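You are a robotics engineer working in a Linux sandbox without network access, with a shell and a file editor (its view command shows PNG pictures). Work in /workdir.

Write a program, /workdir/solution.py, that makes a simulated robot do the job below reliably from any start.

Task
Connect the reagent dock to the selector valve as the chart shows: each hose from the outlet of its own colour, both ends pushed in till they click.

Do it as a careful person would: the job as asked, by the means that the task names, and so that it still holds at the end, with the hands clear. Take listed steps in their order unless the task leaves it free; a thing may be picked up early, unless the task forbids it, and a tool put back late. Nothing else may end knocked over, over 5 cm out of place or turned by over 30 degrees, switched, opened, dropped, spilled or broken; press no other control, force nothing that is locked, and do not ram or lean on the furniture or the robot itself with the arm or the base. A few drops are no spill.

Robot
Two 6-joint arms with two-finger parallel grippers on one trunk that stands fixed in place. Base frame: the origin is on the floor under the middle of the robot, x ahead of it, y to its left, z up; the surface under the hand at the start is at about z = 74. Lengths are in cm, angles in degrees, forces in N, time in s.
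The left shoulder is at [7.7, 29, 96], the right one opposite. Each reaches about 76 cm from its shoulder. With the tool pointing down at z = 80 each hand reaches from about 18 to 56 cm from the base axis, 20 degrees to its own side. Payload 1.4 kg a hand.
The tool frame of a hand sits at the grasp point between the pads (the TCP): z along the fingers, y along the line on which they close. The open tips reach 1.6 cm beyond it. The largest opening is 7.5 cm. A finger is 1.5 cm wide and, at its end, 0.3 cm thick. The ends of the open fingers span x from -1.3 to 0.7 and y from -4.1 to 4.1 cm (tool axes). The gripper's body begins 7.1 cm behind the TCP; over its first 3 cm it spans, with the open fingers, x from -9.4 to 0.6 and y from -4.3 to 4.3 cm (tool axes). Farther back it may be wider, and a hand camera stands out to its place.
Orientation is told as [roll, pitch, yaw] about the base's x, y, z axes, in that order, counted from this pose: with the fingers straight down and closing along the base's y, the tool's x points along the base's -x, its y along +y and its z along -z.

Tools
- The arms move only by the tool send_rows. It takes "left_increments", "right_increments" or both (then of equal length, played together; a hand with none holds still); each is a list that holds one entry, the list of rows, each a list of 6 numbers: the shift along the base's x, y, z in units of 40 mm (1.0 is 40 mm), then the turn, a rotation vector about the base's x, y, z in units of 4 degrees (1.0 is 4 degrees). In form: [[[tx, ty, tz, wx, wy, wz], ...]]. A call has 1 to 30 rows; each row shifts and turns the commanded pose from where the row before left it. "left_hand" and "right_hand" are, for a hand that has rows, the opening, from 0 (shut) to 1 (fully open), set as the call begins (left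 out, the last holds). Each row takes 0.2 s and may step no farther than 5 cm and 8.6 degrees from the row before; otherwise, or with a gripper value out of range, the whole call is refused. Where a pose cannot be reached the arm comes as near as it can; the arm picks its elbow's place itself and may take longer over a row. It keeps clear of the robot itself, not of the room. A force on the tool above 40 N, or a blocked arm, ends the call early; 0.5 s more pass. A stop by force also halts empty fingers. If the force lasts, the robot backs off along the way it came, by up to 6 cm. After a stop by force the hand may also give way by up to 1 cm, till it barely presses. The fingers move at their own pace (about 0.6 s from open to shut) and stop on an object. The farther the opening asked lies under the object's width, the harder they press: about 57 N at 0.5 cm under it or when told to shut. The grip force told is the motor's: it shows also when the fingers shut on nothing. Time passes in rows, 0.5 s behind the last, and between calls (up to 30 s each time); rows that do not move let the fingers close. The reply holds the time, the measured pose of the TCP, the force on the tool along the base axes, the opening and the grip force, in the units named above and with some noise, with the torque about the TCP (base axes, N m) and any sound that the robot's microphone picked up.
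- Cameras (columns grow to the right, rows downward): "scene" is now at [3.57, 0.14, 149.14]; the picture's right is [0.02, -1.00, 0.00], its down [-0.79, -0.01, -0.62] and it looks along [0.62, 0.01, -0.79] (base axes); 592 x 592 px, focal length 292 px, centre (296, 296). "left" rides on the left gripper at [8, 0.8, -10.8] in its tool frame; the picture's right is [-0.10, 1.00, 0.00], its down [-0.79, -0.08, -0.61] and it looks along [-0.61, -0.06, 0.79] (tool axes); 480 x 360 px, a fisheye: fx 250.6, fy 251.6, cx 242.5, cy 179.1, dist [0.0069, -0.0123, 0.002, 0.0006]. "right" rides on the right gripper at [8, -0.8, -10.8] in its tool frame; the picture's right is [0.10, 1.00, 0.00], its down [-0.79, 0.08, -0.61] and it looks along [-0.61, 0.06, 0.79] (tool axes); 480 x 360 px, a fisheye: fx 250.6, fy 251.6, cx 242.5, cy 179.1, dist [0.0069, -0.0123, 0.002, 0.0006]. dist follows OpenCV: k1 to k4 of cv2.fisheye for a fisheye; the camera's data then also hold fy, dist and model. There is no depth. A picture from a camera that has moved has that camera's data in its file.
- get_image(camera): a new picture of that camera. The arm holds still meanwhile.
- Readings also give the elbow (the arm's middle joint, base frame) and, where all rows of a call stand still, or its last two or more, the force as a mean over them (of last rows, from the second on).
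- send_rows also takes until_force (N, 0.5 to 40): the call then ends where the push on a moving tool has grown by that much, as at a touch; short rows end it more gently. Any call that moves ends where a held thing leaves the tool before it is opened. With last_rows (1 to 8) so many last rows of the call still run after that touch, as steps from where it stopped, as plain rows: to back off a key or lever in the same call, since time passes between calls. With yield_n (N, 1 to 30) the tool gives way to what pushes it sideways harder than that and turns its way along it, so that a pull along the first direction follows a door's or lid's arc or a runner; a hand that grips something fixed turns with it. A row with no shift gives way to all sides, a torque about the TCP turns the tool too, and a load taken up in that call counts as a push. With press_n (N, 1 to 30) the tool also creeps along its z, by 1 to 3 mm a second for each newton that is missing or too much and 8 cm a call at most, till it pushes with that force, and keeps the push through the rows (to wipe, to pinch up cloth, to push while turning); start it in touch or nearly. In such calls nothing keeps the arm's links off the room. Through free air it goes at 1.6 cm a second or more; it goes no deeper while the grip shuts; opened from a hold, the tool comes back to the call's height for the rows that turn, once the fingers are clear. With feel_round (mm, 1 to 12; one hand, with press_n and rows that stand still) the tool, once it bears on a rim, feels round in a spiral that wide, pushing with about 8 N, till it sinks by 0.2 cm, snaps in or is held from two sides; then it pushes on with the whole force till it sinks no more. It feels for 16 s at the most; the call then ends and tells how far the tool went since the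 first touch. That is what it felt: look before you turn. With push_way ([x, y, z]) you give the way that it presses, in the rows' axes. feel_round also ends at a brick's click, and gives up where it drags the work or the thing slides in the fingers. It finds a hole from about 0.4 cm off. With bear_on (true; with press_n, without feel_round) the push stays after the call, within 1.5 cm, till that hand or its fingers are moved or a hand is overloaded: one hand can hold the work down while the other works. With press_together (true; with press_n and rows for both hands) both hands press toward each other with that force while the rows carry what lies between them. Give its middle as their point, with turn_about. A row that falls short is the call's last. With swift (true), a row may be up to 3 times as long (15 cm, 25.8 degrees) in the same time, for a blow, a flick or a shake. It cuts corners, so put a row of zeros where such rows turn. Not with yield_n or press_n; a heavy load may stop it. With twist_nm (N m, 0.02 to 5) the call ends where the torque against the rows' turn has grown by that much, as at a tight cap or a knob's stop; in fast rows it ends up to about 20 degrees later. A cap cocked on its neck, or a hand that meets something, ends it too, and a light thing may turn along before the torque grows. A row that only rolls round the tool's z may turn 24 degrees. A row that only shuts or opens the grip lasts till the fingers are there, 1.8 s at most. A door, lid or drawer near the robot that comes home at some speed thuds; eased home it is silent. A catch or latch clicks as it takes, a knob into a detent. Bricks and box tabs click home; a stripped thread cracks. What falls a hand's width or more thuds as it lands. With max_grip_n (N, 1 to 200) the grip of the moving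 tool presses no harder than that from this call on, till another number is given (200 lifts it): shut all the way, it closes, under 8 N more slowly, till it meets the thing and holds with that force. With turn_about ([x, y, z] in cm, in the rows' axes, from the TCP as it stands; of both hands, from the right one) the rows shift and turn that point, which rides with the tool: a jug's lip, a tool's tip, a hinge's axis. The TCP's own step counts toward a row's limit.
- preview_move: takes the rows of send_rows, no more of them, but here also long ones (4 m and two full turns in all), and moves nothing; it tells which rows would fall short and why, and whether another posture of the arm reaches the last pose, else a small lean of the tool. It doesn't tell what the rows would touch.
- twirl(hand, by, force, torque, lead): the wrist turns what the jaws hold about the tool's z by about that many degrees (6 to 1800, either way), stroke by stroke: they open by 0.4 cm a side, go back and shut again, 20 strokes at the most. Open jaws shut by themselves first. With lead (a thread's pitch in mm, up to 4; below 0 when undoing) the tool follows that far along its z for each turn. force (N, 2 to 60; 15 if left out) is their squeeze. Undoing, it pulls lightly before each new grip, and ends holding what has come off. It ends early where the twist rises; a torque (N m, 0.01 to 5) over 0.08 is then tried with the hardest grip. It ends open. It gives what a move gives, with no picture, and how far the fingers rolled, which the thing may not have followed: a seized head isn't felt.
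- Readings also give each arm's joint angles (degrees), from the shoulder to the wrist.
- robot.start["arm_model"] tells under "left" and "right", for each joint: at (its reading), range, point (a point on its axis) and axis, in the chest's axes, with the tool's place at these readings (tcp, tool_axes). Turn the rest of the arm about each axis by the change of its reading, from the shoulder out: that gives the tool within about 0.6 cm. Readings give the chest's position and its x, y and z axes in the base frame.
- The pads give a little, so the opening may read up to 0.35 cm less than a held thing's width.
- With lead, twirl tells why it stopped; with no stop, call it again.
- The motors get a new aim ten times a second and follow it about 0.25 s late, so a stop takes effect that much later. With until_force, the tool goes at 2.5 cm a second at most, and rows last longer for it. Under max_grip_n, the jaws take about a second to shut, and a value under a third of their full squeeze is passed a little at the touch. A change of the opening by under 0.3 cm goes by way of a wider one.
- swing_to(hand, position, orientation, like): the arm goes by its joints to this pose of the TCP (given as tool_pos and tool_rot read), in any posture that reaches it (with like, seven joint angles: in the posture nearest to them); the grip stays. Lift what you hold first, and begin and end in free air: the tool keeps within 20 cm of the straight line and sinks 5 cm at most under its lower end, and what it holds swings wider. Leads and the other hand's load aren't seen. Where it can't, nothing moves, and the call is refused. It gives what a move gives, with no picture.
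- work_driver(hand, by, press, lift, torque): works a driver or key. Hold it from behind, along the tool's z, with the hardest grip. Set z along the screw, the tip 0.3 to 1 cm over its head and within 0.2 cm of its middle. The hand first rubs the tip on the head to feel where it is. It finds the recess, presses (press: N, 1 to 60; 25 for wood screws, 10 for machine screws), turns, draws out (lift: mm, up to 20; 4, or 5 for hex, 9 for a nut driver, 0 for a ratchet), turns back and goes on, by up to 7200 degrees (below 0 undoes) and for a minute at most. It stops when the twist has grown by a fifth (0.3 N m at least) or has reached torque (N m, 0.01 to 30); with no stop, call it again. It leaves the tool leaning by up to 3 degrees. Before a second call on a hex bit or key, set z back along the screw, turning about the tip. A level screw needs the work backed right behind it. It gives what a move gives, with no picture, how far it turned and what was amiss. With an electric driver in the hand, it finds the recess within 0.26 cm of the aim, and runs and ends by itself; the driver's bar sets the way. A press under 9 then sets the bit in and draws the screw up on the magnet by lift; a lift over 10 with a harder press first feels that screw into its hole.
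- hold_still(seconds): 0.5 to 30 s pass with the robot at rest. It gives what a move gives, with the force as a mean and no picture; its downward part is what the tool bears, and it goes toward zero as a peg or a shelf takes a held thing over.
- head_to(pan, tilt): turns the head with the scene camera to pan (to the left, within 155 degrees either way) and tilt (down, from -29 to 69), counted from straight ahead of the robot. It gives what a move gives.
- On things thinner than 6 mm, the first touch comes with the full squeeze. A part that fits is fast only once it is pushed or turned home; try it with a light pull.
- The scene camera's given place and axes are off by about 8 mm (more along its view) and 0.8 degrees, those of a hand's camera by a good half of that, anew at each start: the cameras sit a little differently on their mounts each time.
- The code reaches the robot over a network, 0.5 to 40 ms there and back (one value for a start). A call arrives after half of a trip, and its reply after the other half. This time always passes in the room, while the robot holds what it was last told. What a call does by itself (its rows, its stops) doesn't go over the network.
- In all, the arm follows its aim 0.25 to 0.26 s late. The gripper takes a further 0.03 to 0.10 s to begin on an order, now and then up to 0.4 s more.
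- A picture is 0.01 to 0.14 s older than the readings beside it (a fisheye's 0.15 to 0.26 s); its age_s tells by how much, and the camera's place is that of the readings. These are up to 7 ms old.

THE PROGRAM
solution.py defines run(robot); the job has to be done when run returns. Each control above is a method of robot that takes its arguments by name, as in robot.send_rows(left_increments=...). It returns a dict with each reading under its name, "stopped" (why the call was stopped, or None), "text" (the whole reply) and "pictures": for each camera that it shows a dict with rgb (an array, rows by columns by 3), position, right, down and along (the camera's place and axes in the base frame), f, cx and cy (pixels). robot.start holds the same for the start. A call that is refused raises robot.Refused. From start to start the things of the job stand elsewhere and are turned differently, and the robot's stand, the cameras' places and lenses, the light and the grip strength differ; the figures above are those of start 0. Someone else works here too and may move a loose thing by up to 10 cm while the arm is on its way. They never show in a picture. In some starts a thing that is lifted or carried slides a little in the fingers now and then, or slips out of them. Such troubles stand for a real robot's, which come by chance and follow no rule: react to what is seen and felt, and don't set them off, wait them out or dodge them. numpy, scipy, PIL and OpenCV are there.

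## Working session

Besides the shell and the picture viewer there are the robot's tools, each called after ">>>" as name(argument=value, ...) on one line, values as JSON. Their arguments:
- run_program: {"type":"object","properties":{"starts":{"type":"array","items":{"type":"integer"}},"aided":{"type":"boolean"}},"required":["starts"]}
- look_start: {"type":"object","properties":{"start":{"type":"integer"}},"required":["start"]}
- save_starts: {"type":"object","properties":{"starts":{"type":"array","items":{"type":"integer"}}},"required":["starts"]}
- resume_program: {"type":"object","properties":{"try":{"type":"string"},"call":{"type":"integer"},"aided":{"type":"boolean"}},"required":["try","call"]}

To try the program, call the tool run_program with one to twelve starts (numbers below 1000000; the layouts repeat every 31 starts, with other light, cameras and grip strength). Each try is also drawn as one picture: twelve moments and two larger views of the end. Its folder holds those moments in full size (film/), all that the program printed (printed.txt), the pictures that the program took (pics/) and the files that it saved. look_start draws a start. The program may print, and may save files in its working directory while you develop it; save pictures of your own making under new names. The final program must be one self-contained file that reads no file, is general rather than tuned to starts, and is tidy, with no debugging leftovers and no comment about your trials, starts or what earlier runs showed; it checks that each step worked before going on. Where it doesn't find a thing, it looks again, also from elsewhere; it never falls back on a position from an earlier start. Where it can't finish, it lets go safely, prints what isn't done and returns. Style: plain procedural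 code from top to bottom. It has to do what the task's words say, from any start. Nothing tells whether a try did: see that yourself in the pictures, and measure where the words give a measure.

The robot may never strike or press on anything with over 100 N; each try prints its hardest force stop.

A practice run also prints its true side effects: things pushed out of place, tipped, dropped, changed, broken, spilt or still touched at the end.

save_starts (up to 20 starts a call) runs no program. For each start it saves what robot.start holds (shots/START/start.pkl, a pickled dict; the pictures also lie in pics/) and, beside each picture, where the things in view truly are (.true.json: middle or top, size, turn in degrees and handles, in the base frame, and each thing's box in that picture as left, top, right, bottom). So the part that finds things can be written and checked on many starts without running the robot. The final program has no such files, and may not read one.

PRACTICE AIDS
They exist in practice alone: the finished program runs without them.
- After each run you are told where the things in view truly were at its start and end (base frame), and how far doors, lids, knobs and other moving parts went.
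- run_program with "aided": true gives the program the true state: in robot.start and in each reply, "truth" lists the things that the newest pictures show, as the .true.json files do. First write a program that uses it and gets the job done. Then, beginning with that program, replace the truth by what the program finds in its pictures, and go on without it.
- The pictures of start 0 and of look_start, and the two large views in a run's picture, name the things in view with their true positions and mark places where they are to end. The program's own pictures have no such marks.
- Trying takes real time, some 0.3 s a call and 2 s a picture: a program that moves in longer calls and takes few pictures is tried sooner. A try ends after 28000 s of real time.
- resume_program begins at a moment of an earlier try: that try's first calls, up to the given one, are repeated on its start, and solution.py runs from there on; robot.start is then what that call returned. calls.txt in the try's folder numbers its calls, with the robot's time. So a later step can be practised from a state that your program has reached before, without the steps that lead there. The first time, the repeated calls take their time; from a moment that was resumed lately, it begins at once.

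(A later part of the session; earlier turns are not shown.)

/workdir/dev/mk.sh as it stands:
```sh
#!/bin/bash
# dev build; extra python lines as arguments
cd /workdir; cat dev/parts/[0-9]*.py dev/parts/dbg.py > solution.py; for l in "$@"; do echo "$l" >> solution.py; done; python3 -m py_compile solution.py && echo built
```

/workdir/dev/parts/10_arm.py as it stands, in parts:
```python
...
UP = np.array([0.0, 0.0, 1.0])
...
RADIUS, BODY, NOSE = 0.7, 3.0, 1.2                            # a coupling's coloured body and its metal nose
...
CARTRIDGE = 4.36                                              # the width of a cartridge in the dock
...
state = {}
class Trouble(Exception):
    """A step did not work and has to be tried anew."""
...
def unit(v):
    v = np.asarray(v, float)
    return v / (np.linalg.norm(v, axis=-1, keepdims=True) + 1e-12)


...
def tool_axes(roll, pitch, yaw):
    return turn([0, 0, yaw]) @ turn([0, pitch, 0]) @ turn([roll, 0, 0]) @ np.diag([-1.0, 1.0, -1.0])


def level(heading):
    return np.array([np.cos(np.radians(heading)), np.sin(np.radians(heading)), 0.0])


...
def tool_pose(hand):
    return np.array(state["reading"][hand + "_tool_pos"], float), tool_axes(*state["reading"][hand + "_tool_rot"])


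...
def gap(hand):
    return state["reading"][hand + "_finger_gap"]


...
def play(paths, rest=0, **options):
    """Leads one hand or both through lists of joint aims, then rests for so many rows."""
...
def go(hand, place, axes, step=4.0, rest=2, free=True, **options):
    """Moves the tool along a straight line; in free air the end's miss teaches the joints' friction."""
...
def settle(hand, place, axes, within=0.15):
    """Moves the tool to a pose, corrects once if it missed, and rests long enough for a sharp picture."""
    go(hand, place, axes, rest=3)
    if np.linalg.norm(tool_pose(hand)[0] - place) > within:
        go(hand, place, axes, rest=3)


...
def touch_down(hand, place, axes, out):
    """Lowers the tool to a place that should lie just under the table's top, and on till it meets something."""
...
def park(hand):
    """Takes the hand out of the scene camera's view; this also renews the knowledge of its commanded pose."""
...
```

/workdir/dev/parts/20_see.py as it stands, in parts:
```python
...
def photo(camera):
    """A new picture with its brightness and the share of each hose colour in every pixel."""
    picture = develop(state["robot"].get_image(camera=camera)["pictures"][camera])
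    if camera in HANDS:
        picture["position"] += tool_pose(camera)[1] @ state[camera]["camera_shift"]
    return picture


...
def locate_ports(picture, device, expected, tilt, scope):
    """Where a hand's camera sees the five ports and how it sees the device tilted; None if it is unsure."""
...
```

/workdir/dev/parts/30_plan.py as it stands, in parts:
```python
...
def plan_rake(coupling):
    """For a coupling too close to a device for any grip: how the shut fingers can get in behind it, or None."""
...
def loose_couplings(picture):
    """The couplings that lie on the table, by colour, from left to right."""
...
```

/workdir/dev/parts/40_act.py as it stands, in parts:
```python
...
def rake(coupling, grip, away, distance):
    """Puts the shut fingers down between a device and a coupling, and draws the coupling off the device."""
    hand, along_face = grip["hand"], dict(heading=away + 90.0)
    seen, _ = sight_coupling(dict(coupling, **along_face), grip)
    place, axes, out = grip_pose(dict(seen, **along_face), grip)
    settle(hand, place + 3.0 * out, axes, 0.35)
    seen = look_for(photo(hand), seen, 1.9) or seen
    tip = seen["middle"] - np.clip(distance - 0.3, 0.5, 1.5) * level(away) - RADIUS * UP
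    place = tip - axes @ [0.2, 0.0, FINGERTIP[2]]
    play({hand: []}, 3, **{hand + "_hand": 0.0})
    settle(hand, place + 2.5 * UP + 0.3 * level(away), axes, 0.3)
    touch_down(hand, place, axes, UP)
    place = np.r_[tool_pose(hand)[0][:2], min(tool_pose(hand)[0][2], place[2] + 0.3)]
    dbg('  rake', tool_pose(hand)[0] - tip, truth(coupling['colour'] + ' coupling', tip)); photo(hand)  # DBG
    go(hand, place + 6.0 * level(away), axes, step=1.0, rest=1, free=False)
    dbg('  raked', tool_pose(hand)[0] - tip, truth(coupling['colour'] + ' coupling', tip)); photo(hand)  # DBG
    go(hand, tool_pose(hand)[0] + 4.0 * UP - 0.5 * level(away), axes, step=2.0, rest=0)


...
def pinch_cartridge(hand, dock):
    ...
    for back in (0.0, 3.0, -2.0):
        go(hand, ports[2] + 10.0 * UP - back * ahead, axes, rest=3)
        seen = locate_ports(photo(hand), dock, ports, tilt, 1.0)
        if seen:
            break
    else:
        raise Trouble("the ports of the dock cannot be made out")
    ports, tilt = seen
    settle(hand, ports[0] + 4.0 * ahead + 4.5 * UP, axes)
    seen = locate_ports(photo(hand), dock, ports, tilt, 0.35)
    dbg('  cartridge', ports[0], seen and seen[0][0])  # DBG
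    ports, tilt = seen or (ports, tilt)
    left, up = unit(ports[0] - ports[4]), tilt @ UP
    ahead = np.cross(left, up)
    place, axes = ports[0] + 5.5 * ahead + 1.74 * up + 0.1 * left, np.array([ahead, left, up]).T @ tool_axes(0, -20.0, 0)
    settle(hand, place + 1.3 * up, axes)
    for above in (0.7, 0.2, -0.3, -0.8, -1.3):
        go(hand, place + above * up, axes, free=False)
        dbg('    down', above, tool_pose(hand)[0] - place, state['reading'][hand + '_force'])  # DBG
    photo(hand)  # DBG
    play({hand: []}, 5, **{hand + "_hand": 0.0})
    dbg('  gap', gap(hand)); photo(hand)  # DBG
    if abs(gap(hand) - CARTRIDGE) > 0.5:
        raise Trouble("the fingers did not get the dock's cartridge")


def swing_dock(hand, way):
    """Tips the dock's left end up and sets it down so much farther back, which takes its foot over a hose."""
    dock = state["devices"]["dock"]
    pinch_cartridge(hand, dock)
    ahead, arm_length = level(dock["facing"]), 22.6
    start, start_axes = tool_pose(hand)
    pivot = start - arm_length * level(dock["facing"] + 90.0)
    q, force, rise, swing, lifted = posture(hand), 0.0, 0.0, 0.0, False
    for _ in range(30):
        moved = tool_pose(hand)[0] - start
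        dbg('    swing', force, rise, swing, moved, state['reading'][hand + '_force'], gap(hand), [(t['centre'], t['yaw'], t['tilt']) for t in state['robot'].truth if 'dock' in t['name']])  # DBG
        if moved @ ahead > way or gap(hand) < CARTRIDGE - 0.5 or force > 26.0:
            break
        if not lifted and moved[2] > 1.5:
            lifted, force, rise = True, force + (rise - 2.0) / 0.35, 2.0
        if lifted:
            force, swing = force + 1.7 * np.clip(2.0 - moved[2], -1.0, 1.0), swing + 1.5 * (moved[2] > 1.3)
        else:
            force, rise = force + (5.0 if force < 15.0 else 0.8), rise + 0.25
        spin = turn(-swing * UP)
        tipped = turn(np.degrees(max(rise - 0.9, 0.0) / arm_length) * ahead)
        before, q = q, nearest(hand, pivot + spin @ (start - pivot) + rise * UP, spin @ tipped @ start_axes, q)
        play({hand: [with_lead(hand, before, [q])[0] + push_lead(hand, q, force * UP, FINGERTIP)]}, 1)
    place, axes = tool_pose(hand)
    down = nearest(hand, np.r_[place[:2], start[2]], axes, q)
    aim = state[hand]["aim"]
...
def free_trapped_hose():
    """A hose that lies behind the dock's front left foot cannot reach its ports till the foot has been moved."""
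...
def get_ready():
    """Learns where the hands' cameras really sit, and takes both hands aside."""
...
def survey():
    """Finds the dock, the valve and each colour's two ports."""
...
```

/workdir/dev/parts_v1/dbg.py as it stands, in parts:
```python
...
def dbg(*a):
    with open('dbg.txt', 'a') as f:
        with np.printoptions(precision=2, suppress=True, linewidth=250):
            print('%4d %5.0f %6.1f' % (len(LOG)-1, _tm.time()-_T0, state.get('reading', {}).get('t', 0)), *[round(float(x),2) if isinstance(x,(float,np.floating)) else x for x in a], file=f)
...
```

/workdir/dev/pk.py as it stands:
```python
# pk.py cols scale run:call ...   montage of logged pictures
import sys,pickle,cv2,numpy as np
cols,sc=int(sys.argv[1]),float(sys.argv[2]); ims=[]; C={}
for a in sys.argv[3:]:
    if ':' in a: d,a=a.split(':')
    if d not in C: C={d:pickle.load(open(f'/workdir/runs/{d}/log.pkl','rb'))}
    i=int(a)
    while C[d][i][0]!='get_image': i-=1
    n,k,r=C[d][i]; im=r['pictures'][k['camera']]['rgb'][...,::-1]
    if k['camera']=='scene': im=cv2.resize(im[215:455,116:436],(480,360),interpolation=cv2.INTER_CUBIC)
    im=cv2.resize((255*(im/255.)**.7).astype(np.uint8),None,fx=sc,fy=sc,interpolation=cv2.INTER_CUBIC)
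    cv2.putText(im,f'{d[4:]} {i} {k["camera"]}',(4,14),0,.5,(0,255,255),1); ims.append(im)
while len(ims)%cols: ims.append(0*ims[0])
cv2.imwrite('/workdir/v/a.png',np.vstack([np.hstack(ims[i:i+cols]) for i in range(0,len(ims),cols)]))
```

```bash
cd /workdir; for s in 7 13; do echo == $s; tail -n +5 runs/032_start$s/dbg.txt | grep -v follow| sed -E 's/ +/ /g; s/None//g' | cut -c1-130 | awk '!/down/ || /-1.3|set/' | head -42; done; for s in 18 21; do grep -E "UNDER|set down|follow dock" runs/032_start$s/dbg.txt | cut -c1-170; done; python3 dev/pk.py 4 0.8 032_start7:12 032_start13:12 032_start18:12 032_start21:12 032_start7:94 032_start13:61 032_start18:58 032_start21:60
```

```text
== 7
 9 25 9.6 survey {'pitch': 5.3, 'radius': 1.58, 'front': 2.8, 'depth': 13.5, 'width': 28.0, 'name': 'dock', 'middle': array([50.2,
 16 45 20.6 UNDER 3.79
 22 64 31.7 cartridge [47.57 39.95 79.48] [48.24 39.02 79.7 ]
 28 74 39.5 down -1.3 [ 0.1 -0.06 0.85] [4.9, 2.3, 13.0]
 30 79 41.5 gap 0.0
 31 81 41.5 TROUBLE the fingers did not get the dock's cartridge
 42 105 56.1 cartridge [47.66 40.02 79.66] [48.08 39.21 79.72]
 49 117 65.5 down -1.3 [-0.41 0.07 0.3 ] [5.7, 1.5, 13.7]
 51 123 67.4 gap 4.38
 52 125 67.4 swing 0.0 0.0 0.0 [0. 0. 0.] [5.1, 0.2, 13.8] 4.38 [([53.7, 29.6, 77.3], -86.0, 0)]
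 53 126 68.7 swing 5.0 0.25 0.0 [ 0.23 -0.09 0.11] [-5.2, -0.7, -11.1] 4.38 [([53.7, 29.6, 77.3], -86.0, 0)]
 54 128 69.6 swing 10.0 0.5 0.0 [ 0.16 -0.03 0.16] [-2.8, -1.1, -16.9] 4.38 [([53.6, 29.6, 77.4], -85.0, 0)]
 55 130 70.5 swing 15.0 0.75 0.0 [0.18 0.02 0.2 ] [0.3, -0.3, -20.6] 4.38 [([53.6, 29.6, 77.4], -85.0, 0)]
 56 133 71.5 swing 15.8 1.0 0.0 [ 0.06 -0.08 0.28] [1.9, -0.1, -21.4] 4.38 [([53.5, 29.6, 77.4], -85.0, 0)]
 57 135 72.4 swing 16.6 1.25 0.0 [ 0.08 -0.12 0.51] [1.3, -0.1, -22.4] 4.38 [([53.5, 29.5, 77.5], -85.0, 1)]
 58 137 73.3 swing 17.4 1.5 0.0 [ 0.1 -0.2 0.87] [2.0, 0.1, -21.9] 4.38 [([53.5, 29.5, 77.7], -85.0, 2)]
 59 139 74.3 swing 18.2 1.75 0.0 [ 0.06 -0.24 1.16] [3.8, 0.8, -22.5] 4.38 [([53.5, 29.5, 77.9], -85.0, 2)]
 60 141 75.2 swing 19.0 2.0 0.0 [ 0.08 -0.32 1.49] [2.2, 1.0, -23.5] 4.38 [([53.5, 29.4, 78.0], -85.0, 3)]
 61 144 76.1 swing 19.8 2.25 0.0 [ 0.05 -0.32 1.81] [1.1, -0.1, -23.3] 4.38 [([53.5, 29.3, 78.2], -85.0, 4)]
 62 146 77.1 swing 20.84 2.0 1.5 [ 0.24 -0.47 2.41] [-15.5, -6.0, -20.5] 4.38 [([53.6, 29.3, 78.5], -85.0, 5)]
 63 147 78.0 swing 20.14 2.0 3.0 [ 0.89 -0.63 3.29] [-14.2, -3.7, -15.9] 4.37 [([53.9, 29.2, 78.9], -87.0, 7)]
 64 149 79.1 TROUBLE the arm was stopped: stopped in row 2 (left hand): the held thing left the tool; the commanded pose is now th
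 75 170 93.7 cartridge [48.41 39.92 79.87] [48.81 39.06 80. ]
 82 181 102.5 down -1.3 [-0.09 -0.14 0.74] [5.6, 0.1, 14.9]
 84 185 104.6 gap 0.01
 85 188 104.6 TROUBLE the fingers did not get the dock's cartridge
 96 207 122.2 END {'blue': ['dock', 'valve'], 'green': ['dock', 'valve'], 'red': ['dock', 'valve'], 'purple': ['dock', 'valve'], '
== 13
 9 23 9.9 survey {'pitch': 5.3, 'radius': 1.58, 'front': 2.8, 'depth': 13.5, 'width': 28.0, 'name': 'dock', 'middle': array([46.8,
 16 43 21.1 UNDER 2.98
 22 62 32.0 cartridge [46.73 40.92 79.4 ] [47.2 40.49 80.03]
 29 72 40.7 down -1.3 [ 0.09 0.15 -0.05] [1.7, 1.8, 10.2]
 31 76 42.6 gap 4.38
 32 79 42.6 swing 0.0 0.0 0.0 [0. 0. 0.] [0.7, 2.6, 10.3] 4.38 [([51.6, 30.5, 77.3], -90.0, 0)]
 33 82 43.8 swing 5.0 0.25 0.0 [0.09 0.02 0.21] [-10.6, -2.8, -12.3] 4.38 [([51.6, 30.5, 77.3], -90.0, 0)]
 34 83 44.7 swing 10.0 0.5 0.0 [0.13 0.01 0.31] [-6.6, -2.1, -16.4] 4.38 [([51.6, 30.5, 77.4], -90.0, 0)]
 35 85 45.6 swing 15.0 0.75 0.0 [0.2 0.02 0.36] [-1.9, -1.5, -20.0] 4.38 [([51.5, 30.5, 77.4], -90.0, 0)]
 36 86 46.7 swing 15.8 1.0 0.0 [ 0.19 -0.05 0.58] [-2.4, -1.4, -21.1] 4.38 [([51.5, 30.5, 77.5], -90.0, 0)]
 37 87 47.6 swing 16.6 1.25 0.0 [ 0.17 -0.06 0.61] [8.2, 2.9, -19.1] 4.38 [([51.5, 30.5, 77.5], -90.0, 1)]
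 38 89 48.5 swing 17.4 1.5 0.0 [ 0.18 -0.13 0.75] [4.4, 1.8, -20.4] 4.38 [([51.5, 30.4, 77.6], -90.0, 1)]
 39 93 49.4 swing 18.2 1.75 0.0 [ 0.22 -0.24 1.13] [6.8, 2.0, -20.1] 4.38 [([51.6, 30.4, 77.8], -90.0, 2)]
 40 94 50.3 swing 19.0 2.0 0.0 [ 0.18 -0.26 1.28] [2.5, 0.4, -22.3] 4.38 [([51.6, 30.4, 77.8], -90.0, 2)]
 41 96 51.2 swing 19.8 2.25 0.0 [ 0.22 -0.31 1.66] [5.5, 0.9, -21.7] 4.38 [([51.6, 30.3, 78.1], -90.0, 3)]
 42 98 52.2 swing 21.09 2.0 1.5 [ 0.39 -0.36 2.07] [-14.5, -6.2, -20.4] 4.38 [([51.7, 30.3, 78.3], -91.0, 4)]
 43 100 53.1 swing 20.97 2.0 3.0 [ 1.15 -0.64 3.08] [-19.6, -6.3, -19.6] 4.38 [([52.1, 30.2, 78.8], -93.0, 7)]
 44 104 54.0 swing 19.27 2.0 4.5 [ 1.87 -0.57 3.09] [-20.7, -6.0, -18.3] 4.38 [([52.5, 30.4, 78.9], -94.0, 7)]
 45 107 54.9 swing 17.57 2.0 6.0 [ 2.15 -0.54 3.05] [-20.8, -4.1, -16.4] 4.38 [([52.7, 30.4, 78.8], -95.0, 7)]
 46 108 55.8 swing 15.87 2.0 7.5 [ 2.65 -0.59 2.97] [-21.2, -4.6, -15.5] 4.38 [([53.0, 30.5, 78.8], -96.0, 6)]
 47 112 56.7 swing 14.22 2.0 9.0 [ 3.04 -0.64 2.75] [-21.3, -4.6, -14.5] 4.38 [([53.2, 30.6, 78.6], -97.0, 6)]
 48 115 57.7 swing 12.95 2.0 10.5 [ 3.55 -0.65 2.39] [-21.1, -4.5, -13.0] 4.38 [([53.4, 30.5, 78.4], -98.0, 5)]
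 49 116 58.6 swing 12.29 2.0 12.0 [ 3.98 -0.67 2.1 ] [-23.5, -3.5, -14.3] 4.38 [([53.7, 30.5, 78.3], -99.0, 4)]
 50 118 59.5 swing 12.12 2.0 13.5 [ 4.51 -0.73 1.86] [-23.0, -4.2, -14.9] 4.38 [([53.9, 30.5, 78.1], -101.0, 3)]
 51 125 62.4 set down [ 4.36 -0.3 0.45] [9.7, 3.3, 3.8] 4.38 [([54.0, 30.7, 77.3], -101.0, 0)]
 63 148 81.3 END {'blue': ['dock', 'valve'], 'green': ['dock', 'valve'], 'red': ['dock', 'valve'], 'purple': ['dock', 'valve'], 'o
  16    46   21.0 UNDER 3.42
  48   117   60.4     set down [ 4.74 -0.84  0.49] [11.7, 1.7, 4.3] 4.4 [([55.8, 24.6, 77.3], -96.0, 0)]
  54   128   67.5   follow dock (array([2.6, 0.6, 0. ]), np.float64(-11.0), np.float32(0.99))
  16    44   20.9 UNDER 2.46
  50   117   61.4     set down [ 4.11 -0.6   0.46] [12.8, 2.3, 4.9] 4.36 [([54.6, 23.3, 77.3], -98.0, 0)]
  56   127   68.9   follow dock (array([2.4, 0.6, 0. ]), np.float64(-10.0), np.float32(1.0))
```

View /workdir/v/a.png

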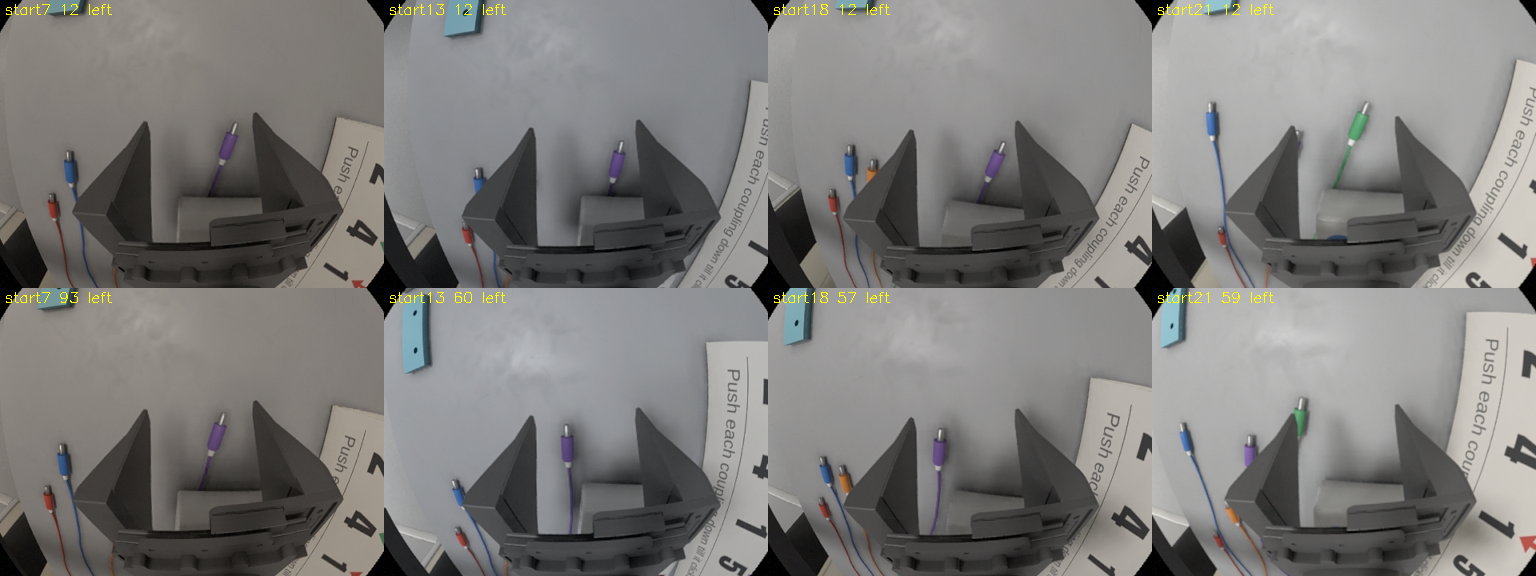

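```bash
cd /workdir; python3 - <<'E'
def sub(f, old, new):
    s=open(f).read(); assert s.count(old)==1,(f,old,s.count(old)); open(f,'w').write(s.replace(old,new))
C='dev/parts/40_act.py'
sub(C,'''    settle(hand, place + 1.3 * up, axes)
    for above in (0.7, 0.2, -0.3, -0.8, -1.3):
        go(hand, place + above * up, axes, free=False)
        dbg('    down', above, tool_pose(hand)[0] - place, state['reading'][hand + '_force'])  # DBG
    photo(hand)  # DBG
    play({hand: []}, 5, **{hand + "_hand": 0.0})
''','''    settle(hand, place + 1.3 * up + 0.6 * left, axes)
    # The inner finger lands on the cartridge and slides across till it drops into the gap beside it.
    for aside, above in ((0.6, 0.6), (0.6, -0.1), (0.3, -0.3), (0.0, -0.4), (-0.3, -0.5), (-0.6, -0.6), (-0.9, -0.7),
                         (-0.4, -1.0), (-0.2, -1.4)):
        go(hand, place + aside * left + above * up, axes, rest=1, free=False)
        dbg('    down', aside, above, tool_pose(hand)[0] - place, state['reading'][hand + '_force'])  # DBG
    photo(hand)  # DBG
    play({hand: []}, 5, **{hand + "_hand": 0.0})
''')
sub(C,'''        if not lifted and moved[2] > 1.5:
            lifted, force, rise = True, force + (rise - 2.0) / 0.35, 2.0
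        if lifted:
            force, swing = force + 1.7 * np.clip(2.0 - moved[2], -1.0, 1.0), swing + 1.5 * (moved[2] > 1.3)
''','''        if not lifted and moved[2] > 1.2:
            # Once the arm swings, the joints' friction no longer holds it down.
            lifted, force, rise = True, force + (rise - 1.8) / 0.35 - 3.5, 1.8
        if lifted:
            force, swing = force + 2.2 * np.clip(1.7 - moved[2], -1.5, 0.5), swing + 1.5 * (moved[2] > 1.1)
''')
E
cat > dev/x4.py <<'E'
def work():
    get_ready(); survey(); free_trapped_hose()
    p=photo('scene'); e=loose_couplings(p)['purple'][1]; r=plan_rake(e); dbg('RAKE',e,r); state['colour']='purple'
    if r: rake(e,*r); park(r[0]['hand']); photo('scene')
E
dev/mk.sh "$(cat dev/x4.py)"
```

```text
built
```

>>> run_program(starts=[7,38,44], aided=true)

```text
start 7: the program ran to its end; ended at 126 s after 106 calls; force stops 0; side effects: none; picture: runs/033_start7/film.png
truly, at the start (base frame, cm): blue hose middle [31.7, 17.0, 74.3]; blue coupling middle [32.0, 44.3, 74.7], turned 1.0 degrees; blue coupling middle [32.0, -10.3, 74.6], turned 0.0 degrees; green hose middle [41.1, 5.5, 74.3]; green coupling middle [40.3, 32.7, 74.7], turned 3.0 degrees; green coupling middle [42.3, -21.7, 74.6], turned 2.0 degrees; red hose middle [25.3, 10.0, 74.3]; red coupling middle [27.9, 37.2, 74.7], turned -4.0 degrees; red coupling middle [23.2, -17.1, 74.6], turned -5.0 degrees; purple hose middle [46.4, 23.3, 74.3]; purple coupling middle [50.3, 50.3, 74.7], turned -7.0 degrees; purple coupling middle [46.8, -3.5, 74.6], turned 12.0 degrees; orange hose middle [36.8, 14.6, 74.3]; orange coupling middle [38.0, 41.9, 74.7], turned -1.0 degrees; orange coupling middle [36.1, -12.6, 74.6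], turned -2.0 degrees; reagent dock middle [53.7, 29.6, 77.3], turned -86.0 degrees
truly, at the end (base frame, cm): blue hose middle [31.7, 17.0, 74.3]; blue coupling middle [32.0, 44.3, 74.7], turned 1.0 degrees; blue coupling middle [32.0, -10.3, 74.6], turned 0.0 degrees; green hose middle [41.1, 5.5, 74.3]; green coupling middle [40.3, 32.8, 74.7], turned 4.0 degrees; green coupling middle [42.3, -21.7, 74.6], turned 2.0 degrees; red hose middle [25.3, 10.0, 74.3]; red coupling middle [27.9, 37.2, 74.7], turned -4.0 degrees; red coupling middle [23.2, -17.1, 74.6], turned -5.0 degrees; purple hose middle [46.4, 23.3, 74.3]; purple coupling middle [50.3, 50.3, 74.7], turned -6.0 degrees; purple coupling middle [46.8, -3.5, 74.6], turned 12.0 degrees; orange hose middle [36.8, 14.6, 74.3]; orange coupling middle [38.0, 41.9, 74.7], turned -1.0 degrees; orange coupling middle [36.1, -12.6, 74.6], turned -2.0 degrees; reagent dock middle [53.7, 29.6, 77.3], turned -86.0 degrees
Trying again: the fingers did not get the dock's cartridge
Trying again: the fingers did not get the dock's cartridge
Trying again: the fingers did not get the dock's cartridge

start 38: the program ran to its end; ended at 125 s after 103 calls; force stops 0; side effects: none; picture: runs/033_start38/film.png
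truly, at the start (base frame, cm): blue hose middle [31.7, 17.0, 74.3]; blue coupling middle [32.0, 44.3, 74.7], turned 1.0 degrees; blue coupling middle [32.0, -10.3, 74.6], turned 0.0 degrees; green hose middle [41.1, 5.5, 74.3]; green coupling middle [40.3, 32.7, 74.7], turned 3.0 degrees; green coupling middle [42.3, -21.7, 74.6], turned 2.0 degrees; red hose middle [25.3, 10.0, 74.3]; red coupling middle [27.9, 37.2, 74.7], turned -4.0 degrees; red coupling middle [23.2, -17.1, 74.6], turned -5.0 degrees; purple hose middle [46.4, 23.3, 74.3]; purple coupling middle [50.3, 50.3, 74.7], turned -7.0 degrees; purple coupling middle [46.8, -3.5, 74.6], turned 12.0 degrees; orange hose middle [36.8, 14.6, 74.3]; orange coupling middle [38.0, 41.9, 74.7], turned -1.0 degrees; orange coupling middle [36.1, -12.6, 74.6], turned -2.0 degrees; reagent dock middle [53.7, 29.6, 77.3], turned -86.0 degrees
truly, at the end (base frame, cm): blue hose middle [31.7, 17.0, 74.3]; blue coupling middle [32.0, 44.3, 74.7], turned 1.0 degrees; blue coupling middle [32.0, -10.3, 74.6], turned 0.0 degrees; green hose middle [40.7, 5.5, 74.3]; green coupling middle [40.4, 32.7, 74.7], turned 4.0 degrees; green coupling middle [42.3, -21.7, 74.6], turned 3.0 degrees; red hose middle [25.3, 10.0, 74.3]; red coupling middle [27.9, 37.2, 74.7], turned -4.0 degrees; red coupling middle [23.2, -17.1, 74.6], turned -5.0 degrees; purple hose middle [46.3, 23.4, 74.2]; purple coupling middle [49.8, 50.3, 74.7], turned 176.0 degrees; purple coupling middle [45.9, -3.7, 74.7], turned -170.0 degrees; orange hose middle [36.8, 14.6, 74.3]; orange coupling middle [38.0, 41.9, 74.7], turned -1.0 degrees; orange coupling middle [36.1, -12.6, 74.6], turned -2.0 degrees; reagent dock middle [53.7, 29.6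, 77.3], turned -86.0 degrees
Trying again: the fingers did not get the dock's cartridge
Trying again: the fingers did not get the dock's cartridge
Trying again: the fingers did not get the dock's cartridge

start 44: the program ran to its end; ended at 113 s after 91 calls; force stops 2, the hardest at 40 N; side effects: none; picture: runs/033_start44/film.png
truly, at the start (base frame, cm): blue hose middle [31.6, 17.0, 74.4]; blue coupling middle [32.0, 44.3, 74.7], turned 1.0 degrees; blue coupling middle [32.0, -10.2, 74.6], turned 0.0 degrees; green hose middle [38.5, 8.2, 74.3]; green coupling middle [37.7, 35.5, 74.7], turned 2.0 degrees; green coupling middle [40.1, -19.0, 74.6], turned 3.0 degrees; red hose middle [26.3, 7.8, 74.3]; red coupling middle [27.9, 35.0, 74.7], turned -2.0 degrees; red coupling middle [25.4, -19.4, 74.6], turned -4.0 degrees; purple hose middle [45.6, 21.8, 74.2]; purple coupling middle [48.4, 48.9, 74.7], turned -10.0 degrees; purple coupling middle [43.3, -5.3, 74.6], turned -5.0 degrees; orange hose middle [31.8, 18.8, 74.3]; orange coupling middle [38.5, 44.9, 74.7], turned -13.0 degrees; orange coupling middle [33.6, -5.1, 74.7], turned 42.0 degrees; reagent dock middle [51.6, 30.5, 77.3], turned -90.0 degrees
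truly, at the end (base frame, cm): blue hose middle [31.6, 17.0, 74.4]; blue coupling middle [32.0, 44.3, 74.7], turned 2.0 degrees; blue coupling middle [32.0, -10.2, 74.6], turned 0.0 degrees; green hose middle [37.2, 8.1, 74.3]; green coupling middle [37.7, 35.4, 74.7], turned 2.0 degrees; green coupling middle [40.0, -18.5, 74.6], turned 17.0 degrees; red hose middle [26.3, 7.8, 74.3]; red coupling middle [27.9, 35.0, 74.7], turned -2.0 degrees; red coupling middle [25.4, -19.4, 74.6], turned -4.0 degrees; purple hose middle [44.8, 22.0, 74.2]; purple coupling middle [48.4, 48.9, 74.7], turned -9.0 degrees; purple coupling middle [37.2, -3.8, 74.7], turned -27.0 degrees; orange hose middle [31.8, 18.8, 74.3]; orange coupling middle [38.5, 44.9, 74.7], turned -12.0 degrees; orange coupling middle [33.6, -5.2, 74.7], turned 41.0 degrees; reagent dock middle [51.6, 30.5, 77.3], turned -90.0 degrees
Trying again: the arm was stopped: stopped in row 1 (left hand): the force on the tool passed its limit at 40 N (the readings are from after the stop); the commanded pose is now the measured one
Trying again: the fingers did not get the dock's cartridge
Trying again: the arm was stopped: stopped in row 5 (left hand): the force on the tool passed its limit at 40 N (the readings are from after the stop); the commanded pose is now the measured one
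```

```bash
cd /workdir; for s in 7 44; do echo == $s; tail -n +7 runs/033_start$s/dbg.txt | grep -v follow| sed -E 's/ +/ /g; s/None//g' | cut -c1-110 | head -13; done; for s in 7 38 44; do grep -E "RAKE|rake" runs/033_start$s/dbg.txt | sed -E 's/ +/ /g; s/np.float64//g'| cut -c1-250; done; python3 dev/pk.py 4 0.8 033_start7:14 033_start7:17 033_start7:27 033_start7:29 033_start44:14 033_start44:17 032_start13:30 032_start13:32
```

```text
== 7
 16 40 20.5 cartridge [47.7 40.05 79.63] [48.18 39.09 79.72]
 19 45 24.8 down 0.6 0.6 [0.24 0.59 0.92] [1.2, 1.0, 3.4]
 20 46 25.7 down 0.6 -0.1 [0.22 0.7 0.82] [4.0, 1.9, 7.6]
 21 49 26.7 down 0.3 -0.3 [0.25 0.55 0.79] [5.4, 3.5, 8.6]
 22 50 27.6 down 0.0 -0.4 [0.23 0.54 0.78] [7.3, 5.1, 10.6]
 23 52 28.5 down -0.3 -0.5 [0.22 0.52 0.8 ] [7.3, 4.4, 10.9]
 24 53 29.5 down -0.6 -0.6 [0.26 0.4 0.81] [5.5, 6.4, 11.8]
 25 55 30.4 down -0.9 -0.7 [0.26 0.39 0.81] [5.7, 7.9, 11.2]
 26 56 31.3 down -0.4 -1.0 [0.26 0.41 0.81] [3.8, 4.7, 10.7]
 27 58 32.3 down -0.2 -1.4 [0.25 0.42 0.81] [3.5, 3.6, 13.4]
 29 62 34.3 gap 0.0
 30 64 34.3 TROUBLE the fingers did not get the dock's cartridge
 41 87 48.8 cartridge [47.66 40.2 79.63] [48.14 39.25 79.68]
== 44
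 16 43 21.2 cartridge [46.52 40.78 79.22] 
 19 50 25.3 down 0.6 0.6 [0.5 0.57 1.55] [0.3, -0.5, 8.6]
 20 51 26.2 down 0.6 -0.1 [0.5 0.66 1.51] [5.5, 2.1, 12.0]
 21 52 27.1 down 0.3 -0.3 [0.55 0.37 1.51] [5.7, 3.4, 13.6]
 22 54 28.1 down 0.0 -0.4 [0.54 0.35 1.5 ] [3.7, 3.8, 12.9]
 23 56 29.0 down -0.3 -0.5 [0.54 0.32 1.49] [2.4, 3.9, 13.8]
 24 57 29.9 down -0.6 -0.6 [0.54 0.32 1.46] [3.4, 5.5, 15.0]
 25 58 30.8 down -0.9 -0.7 [0.53 0.27 1.47] [4.2, 6.3, 15.9]
 26 60 31.8 down -0.4 -1.0 [0.53 0.24 1.46] [3.1, 4.3, 15.6]
 27 61 32.7 down -0.2 -1.4 [0.52 0.33 1.46] [2.0, 2.8, 17.4]
 29 64 33.8 TROUBLE the arm was stopped: stopped in row 1 (left hand): the force on the tool passed its limit 
 40 89 48.0 cartridge [46.51 40.8 79.22] 
 43 94 52.5 down 0.6 0.6 [0.14 0.58 1.54] [0.2, -1.1, 9.5]
 86 180 97.6 RAKE {'middle': array([47.45, -3.5 , 74.7 ]), 'heading': (-74.4945881068495), 'colour': 'purple'} ({'hand': 'left', 'tilt': 0.0, 'flip': True, 'lean': -26.0}, (174.0), (0.9405105516879546))
 98 204 117.0 rake [-0.58 -0.36 1.99] ([46.8, -3.5, 74.6], 12.0, 90)
 100 210 119.3 raked [-6.71 0.35 1.35] ([46.8, -3.5, 74.6], 12.0, 90)
 85 181 98.0 RAKE {'middle': array([48.15, -3. , 74.7 ]), 'heading': (-77.3748886388313), 'colour': 'purple'} ({'hand': 'left', 'tilt': 0.0, 'flip': True, 'lean': -26.0}, (174.0), (0.8306055158243519))
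 95 205 115.4 rake [-0.7 -0.32 1.92] ([46.9, -3.5, 74.7], 11.0, 90)
 97 214 117.7 raked [-6.74 0.47 1.25] ([45.9, -3.7, 74.7], -170.0, 89)
 72 160 85.4 RAKE {'middle': array([43.65, -4.5 , 74.7 ]), 'heading': (-90.89569130100148), 'colour': 'purple'} ({'hand': 'left', 'tilt': 0.0, 'flip': True, 'lean': -26.0}, (179.0), (2.632223584988183))
 83 189 103.8 rake [-0.64 -0.51 1.74] ([43.2, -5.4, 74.6], -7.0, 90)
 85 199 105.9 raked [-6.67 -0.54 1.49] ([37.2, -3.8, 74.7], -28.0, 91)
```

View /workdir/v/a.png

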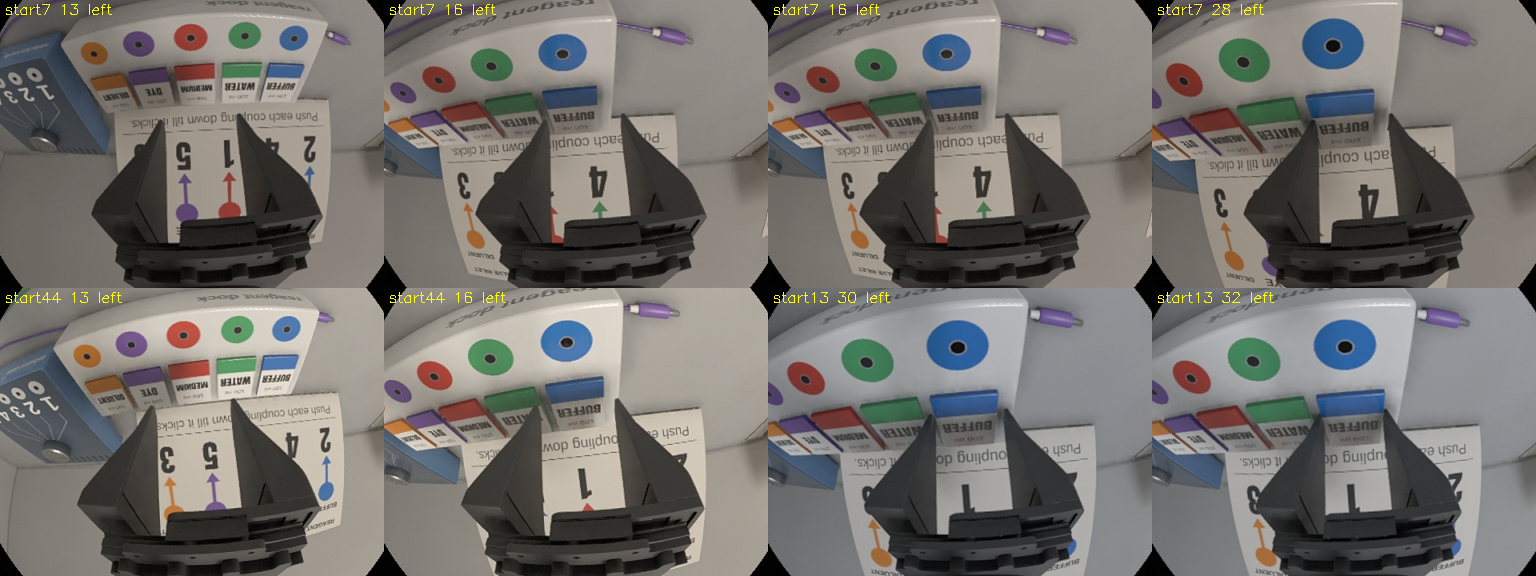

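```bash
cd /workdir; awk '$1>86' runs/033_start7/dbg.txt | sed -E 's/ +/ /g' | cut -c1-130 | head -9; python3 dev/pk.py 4 0.8 033_start7:92 033_start7:99 033_start38:96 033_start44:84
```

```text
 89 192 106.1 look (array([47.41, -0.77, 75.56]), -80) agree 0.8 true ([46.8, -3.5, 74.6], 12.0, 90)
 92 197 109.4 look (array([47.28, -1.72, 75.31]), -78) agree 0.63 true ([46.8, -3.5, 74.6], 12.0, 90)
 96 202 114.8 down 1.7 0.09 [-8.5, 8.9, 4.0]
 97 203 115.9 down 0.7 -0.13 [-7.1, 6.8, 3.3]
 98 204 117.0 down 0.0 0.55 [-0.7, 0.6, 3.0]
 98 204 117.0 rake [-0.58 -0.36 1.99] ([46.8, -3.5, 74.6], 12.0, 90)
 100 210 119.3 raked [-6.71 0.35 1.35] ([46.8, -3.5, 74.6], 12.0, 90)
 106 221 126.0 END {'blue': ['dock', 'valve'], 'green': ['dock', 'valve'], 'red': ['dock', 'valve'], 'purple': ['dock', 'valve'], 
```

View /workdir/v/a.png

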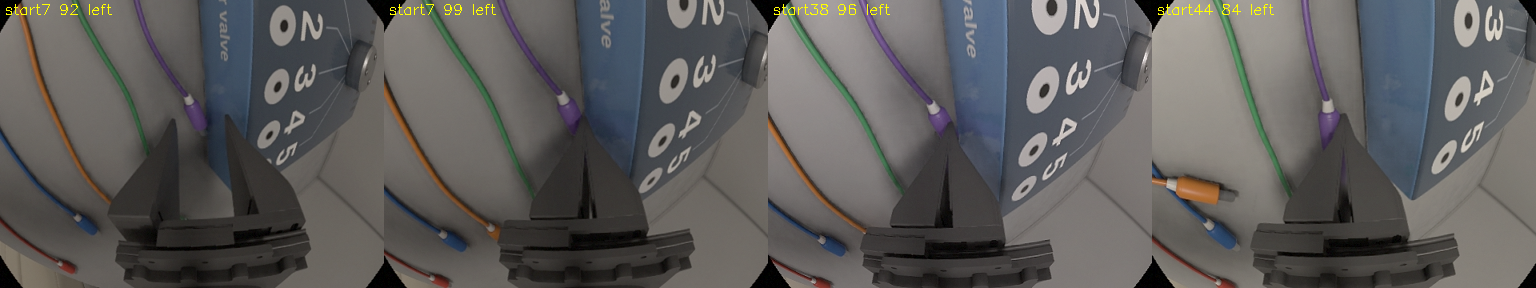

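```bash
cd /workdir; python3 - <<'E'
def sub(f, old, new):
    s=open(f).read(); assert s.count(old)==1,(f,old,s.count(old)); open(f,'w').write(s.replace(old,new))
C='dev/parts/40_act.py'
sub(C,'''    tip = seen["middle"] - np.clip(distance - 0.3, 0.5, 1.5) * level(away) - RADIUS * UP
''','''    tip, way = seen["middle"] - RADIUS * UP, 6.0
    if distance < 1.7:
        # There is no gap behind the body, but there is one behind the hose or the nose.
        outward = level(seen["heading"]) @ level(away)
        along, way = 2.3 if outward > 0.15 else -2.9, 4.0
        tip, distance = tip + along * level(seen["heading"]), distance + along * outward
    tip = tip - min(distance + 0.4, 1.5) * level(away)
''')
sub(C,"go(hand, place + 6.0 * level(away), axes, step=1.0","go(hand, place + way * level(away), axes, step=1.0")
s=open(C).read(); a=s.index('    settle(hand, ports[0] + 4.0 * ahead + 4.5 * UP, axes)'); b=s.index('def swing_dock(')
s=s[:a]+'''    settle(hand, ports[1] + 3.0 * ahead + 5.0 * UP, axes)
    seen = locate_ports(photo(hand), dock, ports, tilt, 0.5)
    dbg('  cartridge', ports[0], seen and seen[0][0])  # DBG
    ports, tilt = seen or (ports, tilt)
    left, up = unit(ports[0] - ports[4]), tilt @ UP
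    ahead = np.cross(left, up)
    place, axes = ports[0] + 5.5 * ahead + 2.2 * up + 1.2 * left, np.array([ahead, left, up]).T @ tool_axes(0, -20.0, 0)
    # The inner finger touches the cartridge's top, then hops across it till it sinks into the gap beside it.
    settle(hand, place + 2.0 * up, axes)
    touch_down(hand, place, axes, up)
    top = tool_pose(hand)[0] @ up
    for _ in range(10):
        place = place + (top - place @ up) * up - 0.25 * left
        go(hand, tool_pose(hand)[0] + 0.7 * up, axes, rest=0)
        settle(hand, place + 0.4 * up, axes, 0.12)
        go(hand, place - 1.0 * up, axes, step=0.4, free=False)
        dbg('    hop', tool_pose(hand)[0] - place, (place - ports[0]) @ left, state['reading'][hand + '_force'])  # DBG
        if tool_pose(hand)[0] @ up < top - 0.3:
            go(hand, place - 1.6 * up, axes, free=False)
            dbg('    deep', tool_pose(hand)[0] - place)  # DBG
            play({hand: []}, 5, **{hand + "_hand": 0.0})
            break
    dbg('  gap', gap(hand)); photo(hand)  # DBG
    if abs(gap(hand) - CARTRIDGE) > 0.4:
        raise Trouble("the fingers did not get the dock's cartridge")


'''+s[b:]
open(C,'w').write(s)
E
dev/mk.sh "$(cat dev/x4.py)"
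```

```text
built
```

>>> run_program(starts=[7,38,44], aided=true)

```text
start 7: the program ran to its end; ended at 235 s after 187 calls; force stops 0; side effects: none; picture: runs/034_start7/film.png
truly, at the start (base frame, cm): blue hose middle [31.7, 17.0, 74.3]; blue coupling middle [32.0, 44.3, 74.7], turned 1.0 degrees; blue coupling middle [32.0, -10.3, 74.6], turned 0.0 degrees; green hose middle [41.1, 5.5, 74.3]; green coupling middle [40.3, 32.7, 74.7], turned 3.0 degrees; green coupling middle [42.3, -21.7, 74.6], turned 2.0 degrees; red hose middle [25.3, 10.0, 74.3]; red coupling middle [27.9, 37.2, 74.7], turned -4.0 degrees; red coupling middle [23.2, -17.1, 74.6], turned -5.0 degrees; purple hose middle [46.4, 23.3, 74.3]; purple coupling middle [50.3, 50.3, 74.7], turned -7.0 degrees; purple coupling middle [46.8, -3.5, 74.6], turned 12.0 degrees; orange hose middle [36.8, 14.6, 74.3]; orange coupling middle [38.0, 41.9, 74.7], turned -1.0 degrees; orange coupling middle [36.1, -12.6, 74.6], turned -2.0 degrees; reagent dock middle [53.7, 29.6, 77.3], turned -86.0 degrees
truly, at the end (base frame, cm): blue hose middle [31.7, 17.0, 74.3]; blue coupling middle [32.0, 44.3, 74.7], turned 1.0 degrees; blue coupling middle [32.0, -10.3, 74.6], turned 0.0 degrees; green hose middle [41.1, 5.5, 74.3]; green coupling middle [40.3, 32.7, 74.7], turned 3.0 degrees; green coupling middle [42.3, -21.7, 74.6], turned 2.0 degrees; red hose middle [25.3, 10.0, 74.3]; red coupling middle [27.9, 37.2, 74.7], turned -4.0 degrees; red coupling middle [23.2, -17.1, 74.6], turned -5.0 degrees; purple hose middle [46.4, 23.3, 74.3]; purple coupling middle [50.3, 50.3, 74.7], turned -7.0 degrees; purple coupling middle [46.4, -3.6, 74.6], turned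 11.0 degrees; orange hose middle [36.8, 14.6, 74.3]; orange coupling middle [38.0, 41.9, 74.7], turned -1.0 degrees; orange coupling middle [36.1, -12.6, 74.6], turned -2.0 degrees; reagent dock middle [56.2, 29.4, 77.3], turned -98.0 degrees
On the way aside: the arm was stopped: stopped in row 15 (left hand): the arm was blocked; the commanded pose is now the measured one
Trying again: the arm was stopped: stopped in row 2 (left hand): the held thing left the tool; the commanded pose is now the measured one
On the way aside: the arm was stopped: stopped in row 15 (left hand): the arm was blocked; the commanded pose is now the measured one

start 38: the program ran to its end; ended at 113 s after 91 calls; force stops 0; side effects: none; picture: runs/034_start38/film.png
truly, at the start (base frame, cm): blue hose middle [31.7, 17.0, 74.3]; blue coupling middle [32.0, 44.3, 74.7], turned 1.0 degrees; blue coupling middle [32.0, -10.3, 74.6], turned 0.0 degrees; green hose middle [41.1, 5.5, 74.3]; green coupling middle [40.3, 32.7, 74.7], turned 3.0 degrees; green coupling middle [42.3, -21.7, 74.6], turned 2.0 degrees; red hose middle [25.3, 10.0, 74.3]; red coupling middle [27.9, 37.2, 74.7], turned -4.0 degrees; red coupling middle [23.2, -17.1, 74.6], turned -5.0 degrees; purple hose middle [46.4, 23.3, 74.3]; purple coupling middle [50.3, 50.3, 74.7], turned -7.0 degrees; purple coupling middle [46.8, -3.5, 74.6], turned 12.0 degrees; orange hose middle [36.8, 14.6, 74.3]; orange coupling middle [38.0, 41.9, 74.7], turned -1.0 degrees; orange coupling middle [36.1, -12.6, 74.6], turned -2.0 degrees; reagent dock middle [53.7, 29.6, 77.3], turned -86.0 degrees
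truly, at the end (base frame, cm): blue hose middle [31.7, 17.0, 74.3]; blue coupling middle [32.0, 44.3, 74.7], turned 1.0 degrees; blue coupling middle [32.0, -10.3, 74.6], turned 0.0 degrees; green hose middle [41.1, 5.5, 74.3]; green coupling middle [40.4, 32.8, 74.7], turned 3.0 degrees; green coupling middle [42.3, -21.7, 74.6], turned 2.0 degrees; red hose middle [25.3, 10.0, 74.3]; red coupling middle [27.9, 37.2, 74.7], turned -4.0 degrees; red coupling middle [23.2, -17.1, 74.6], turned -5.0 degrees; purple hose middle [45.6, 23.5, 74.3]; purple coupling middle [50.1, 50.4, 74.6], turned 170.0 degrees; purple coupling middle [43.5, -3.3, 74.7], turned -167.0 degrees; orange hose middle [36.8, 14.6, 74.3]; orange coupling middle [38.0, 41.9, 74.7], turned -1.0 degrees; orange coupling middle [36.1, -12.6, 74.6], turned -2.0 degrees; reagent dock middle [55.7, 29.3, 77.3], turned -95.0 degrees

start 44: the program ran to its end; ended at 103 s after 82 calls; force stops 0; side effects: none; picture: runs/034_start44/film.png
truly, at the start (base frame, cm): blue hose middle [31.6, 17.0, 74.4]; blue coupling middle [32.0, 44.3, 74.7], turned 1.0 degrees; blue coupling middle [32.0, -10.2, 74.6], turned 0.0 degrees; green hose middle [38.5, 8.2, 74.3]; green coupling middle [37.7, 35.5, 74.7], turned 2.0 degrees; green coupling middle [40.1, -19.0, 74.6], turned 3.0 degrees; red hose middle [26.3, 7.8, 74.3]; red coupling middle [27.9, 35.0, 74.7], turned -2.0 degrees; red coupling middle [25.4, -19.4, 74.6], turned -4.0 degrees; purple hose middle [45.6, 21.8, 74.2]; purple coupling middle [48.4, 48.9, 74.7], turned -10.0 degrees; purple coupling middle [43.3, -5.3, 74.6], turned -5.0 degrees; orange hose middle [31.8, 18.8, 74.3]; orange coupling middle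 [38.5, 44.9, 74.7], turned -13.0 degrees; orange coupling middle [33.6, -5.1, 74.7], turned 42.0 degrees; reagent dock middle [51.6, 30.5, 77.3], turned -90.0 degrees
truly, at the end (base frame, cm): blue hose middle [31.6, 17.0, 74.4]; blue coupling middle [32.0, 44.3, 74.7], turned 2.0 degrees; blue coupling middle [32.0, -10.2, 74.6], turned 0.0 degrees; green hose middle [37.8, 8.2, 74.3]; green coupling middle [37.7, 35.5, 74.7], turned 1.0 degrees; green coupling middle [40.1, -18.7, 74.6], turned 12.0 degrees; red hose middle [26.3, 7.8, 74.3]; red coupling middle [27.9, 35.0, 74.7], turned -2.0 degrees; red coupling middle [25.4, -19.4, 74.6], turned -4.0 degrees; purple hose middle [44.9, 23.2, 74.3]; purple coupling middle [48.1, 50.2, 74.6], turned 175.0 degrees; purple coupling middle [38.4, -3.2, 74.7], turned 160.0 degrees; orange hose middle [31.8, 18.8, 74.3]; orange coupling middle [38.5, 44.9, 74.7], turned -12.0 degrees; orange coupling middle [33.6, -5.2, 74.7], turned 41.0 degrees; reagent dock middle [53.8, 30.7, 77.3], turned -100.0 degrees
```

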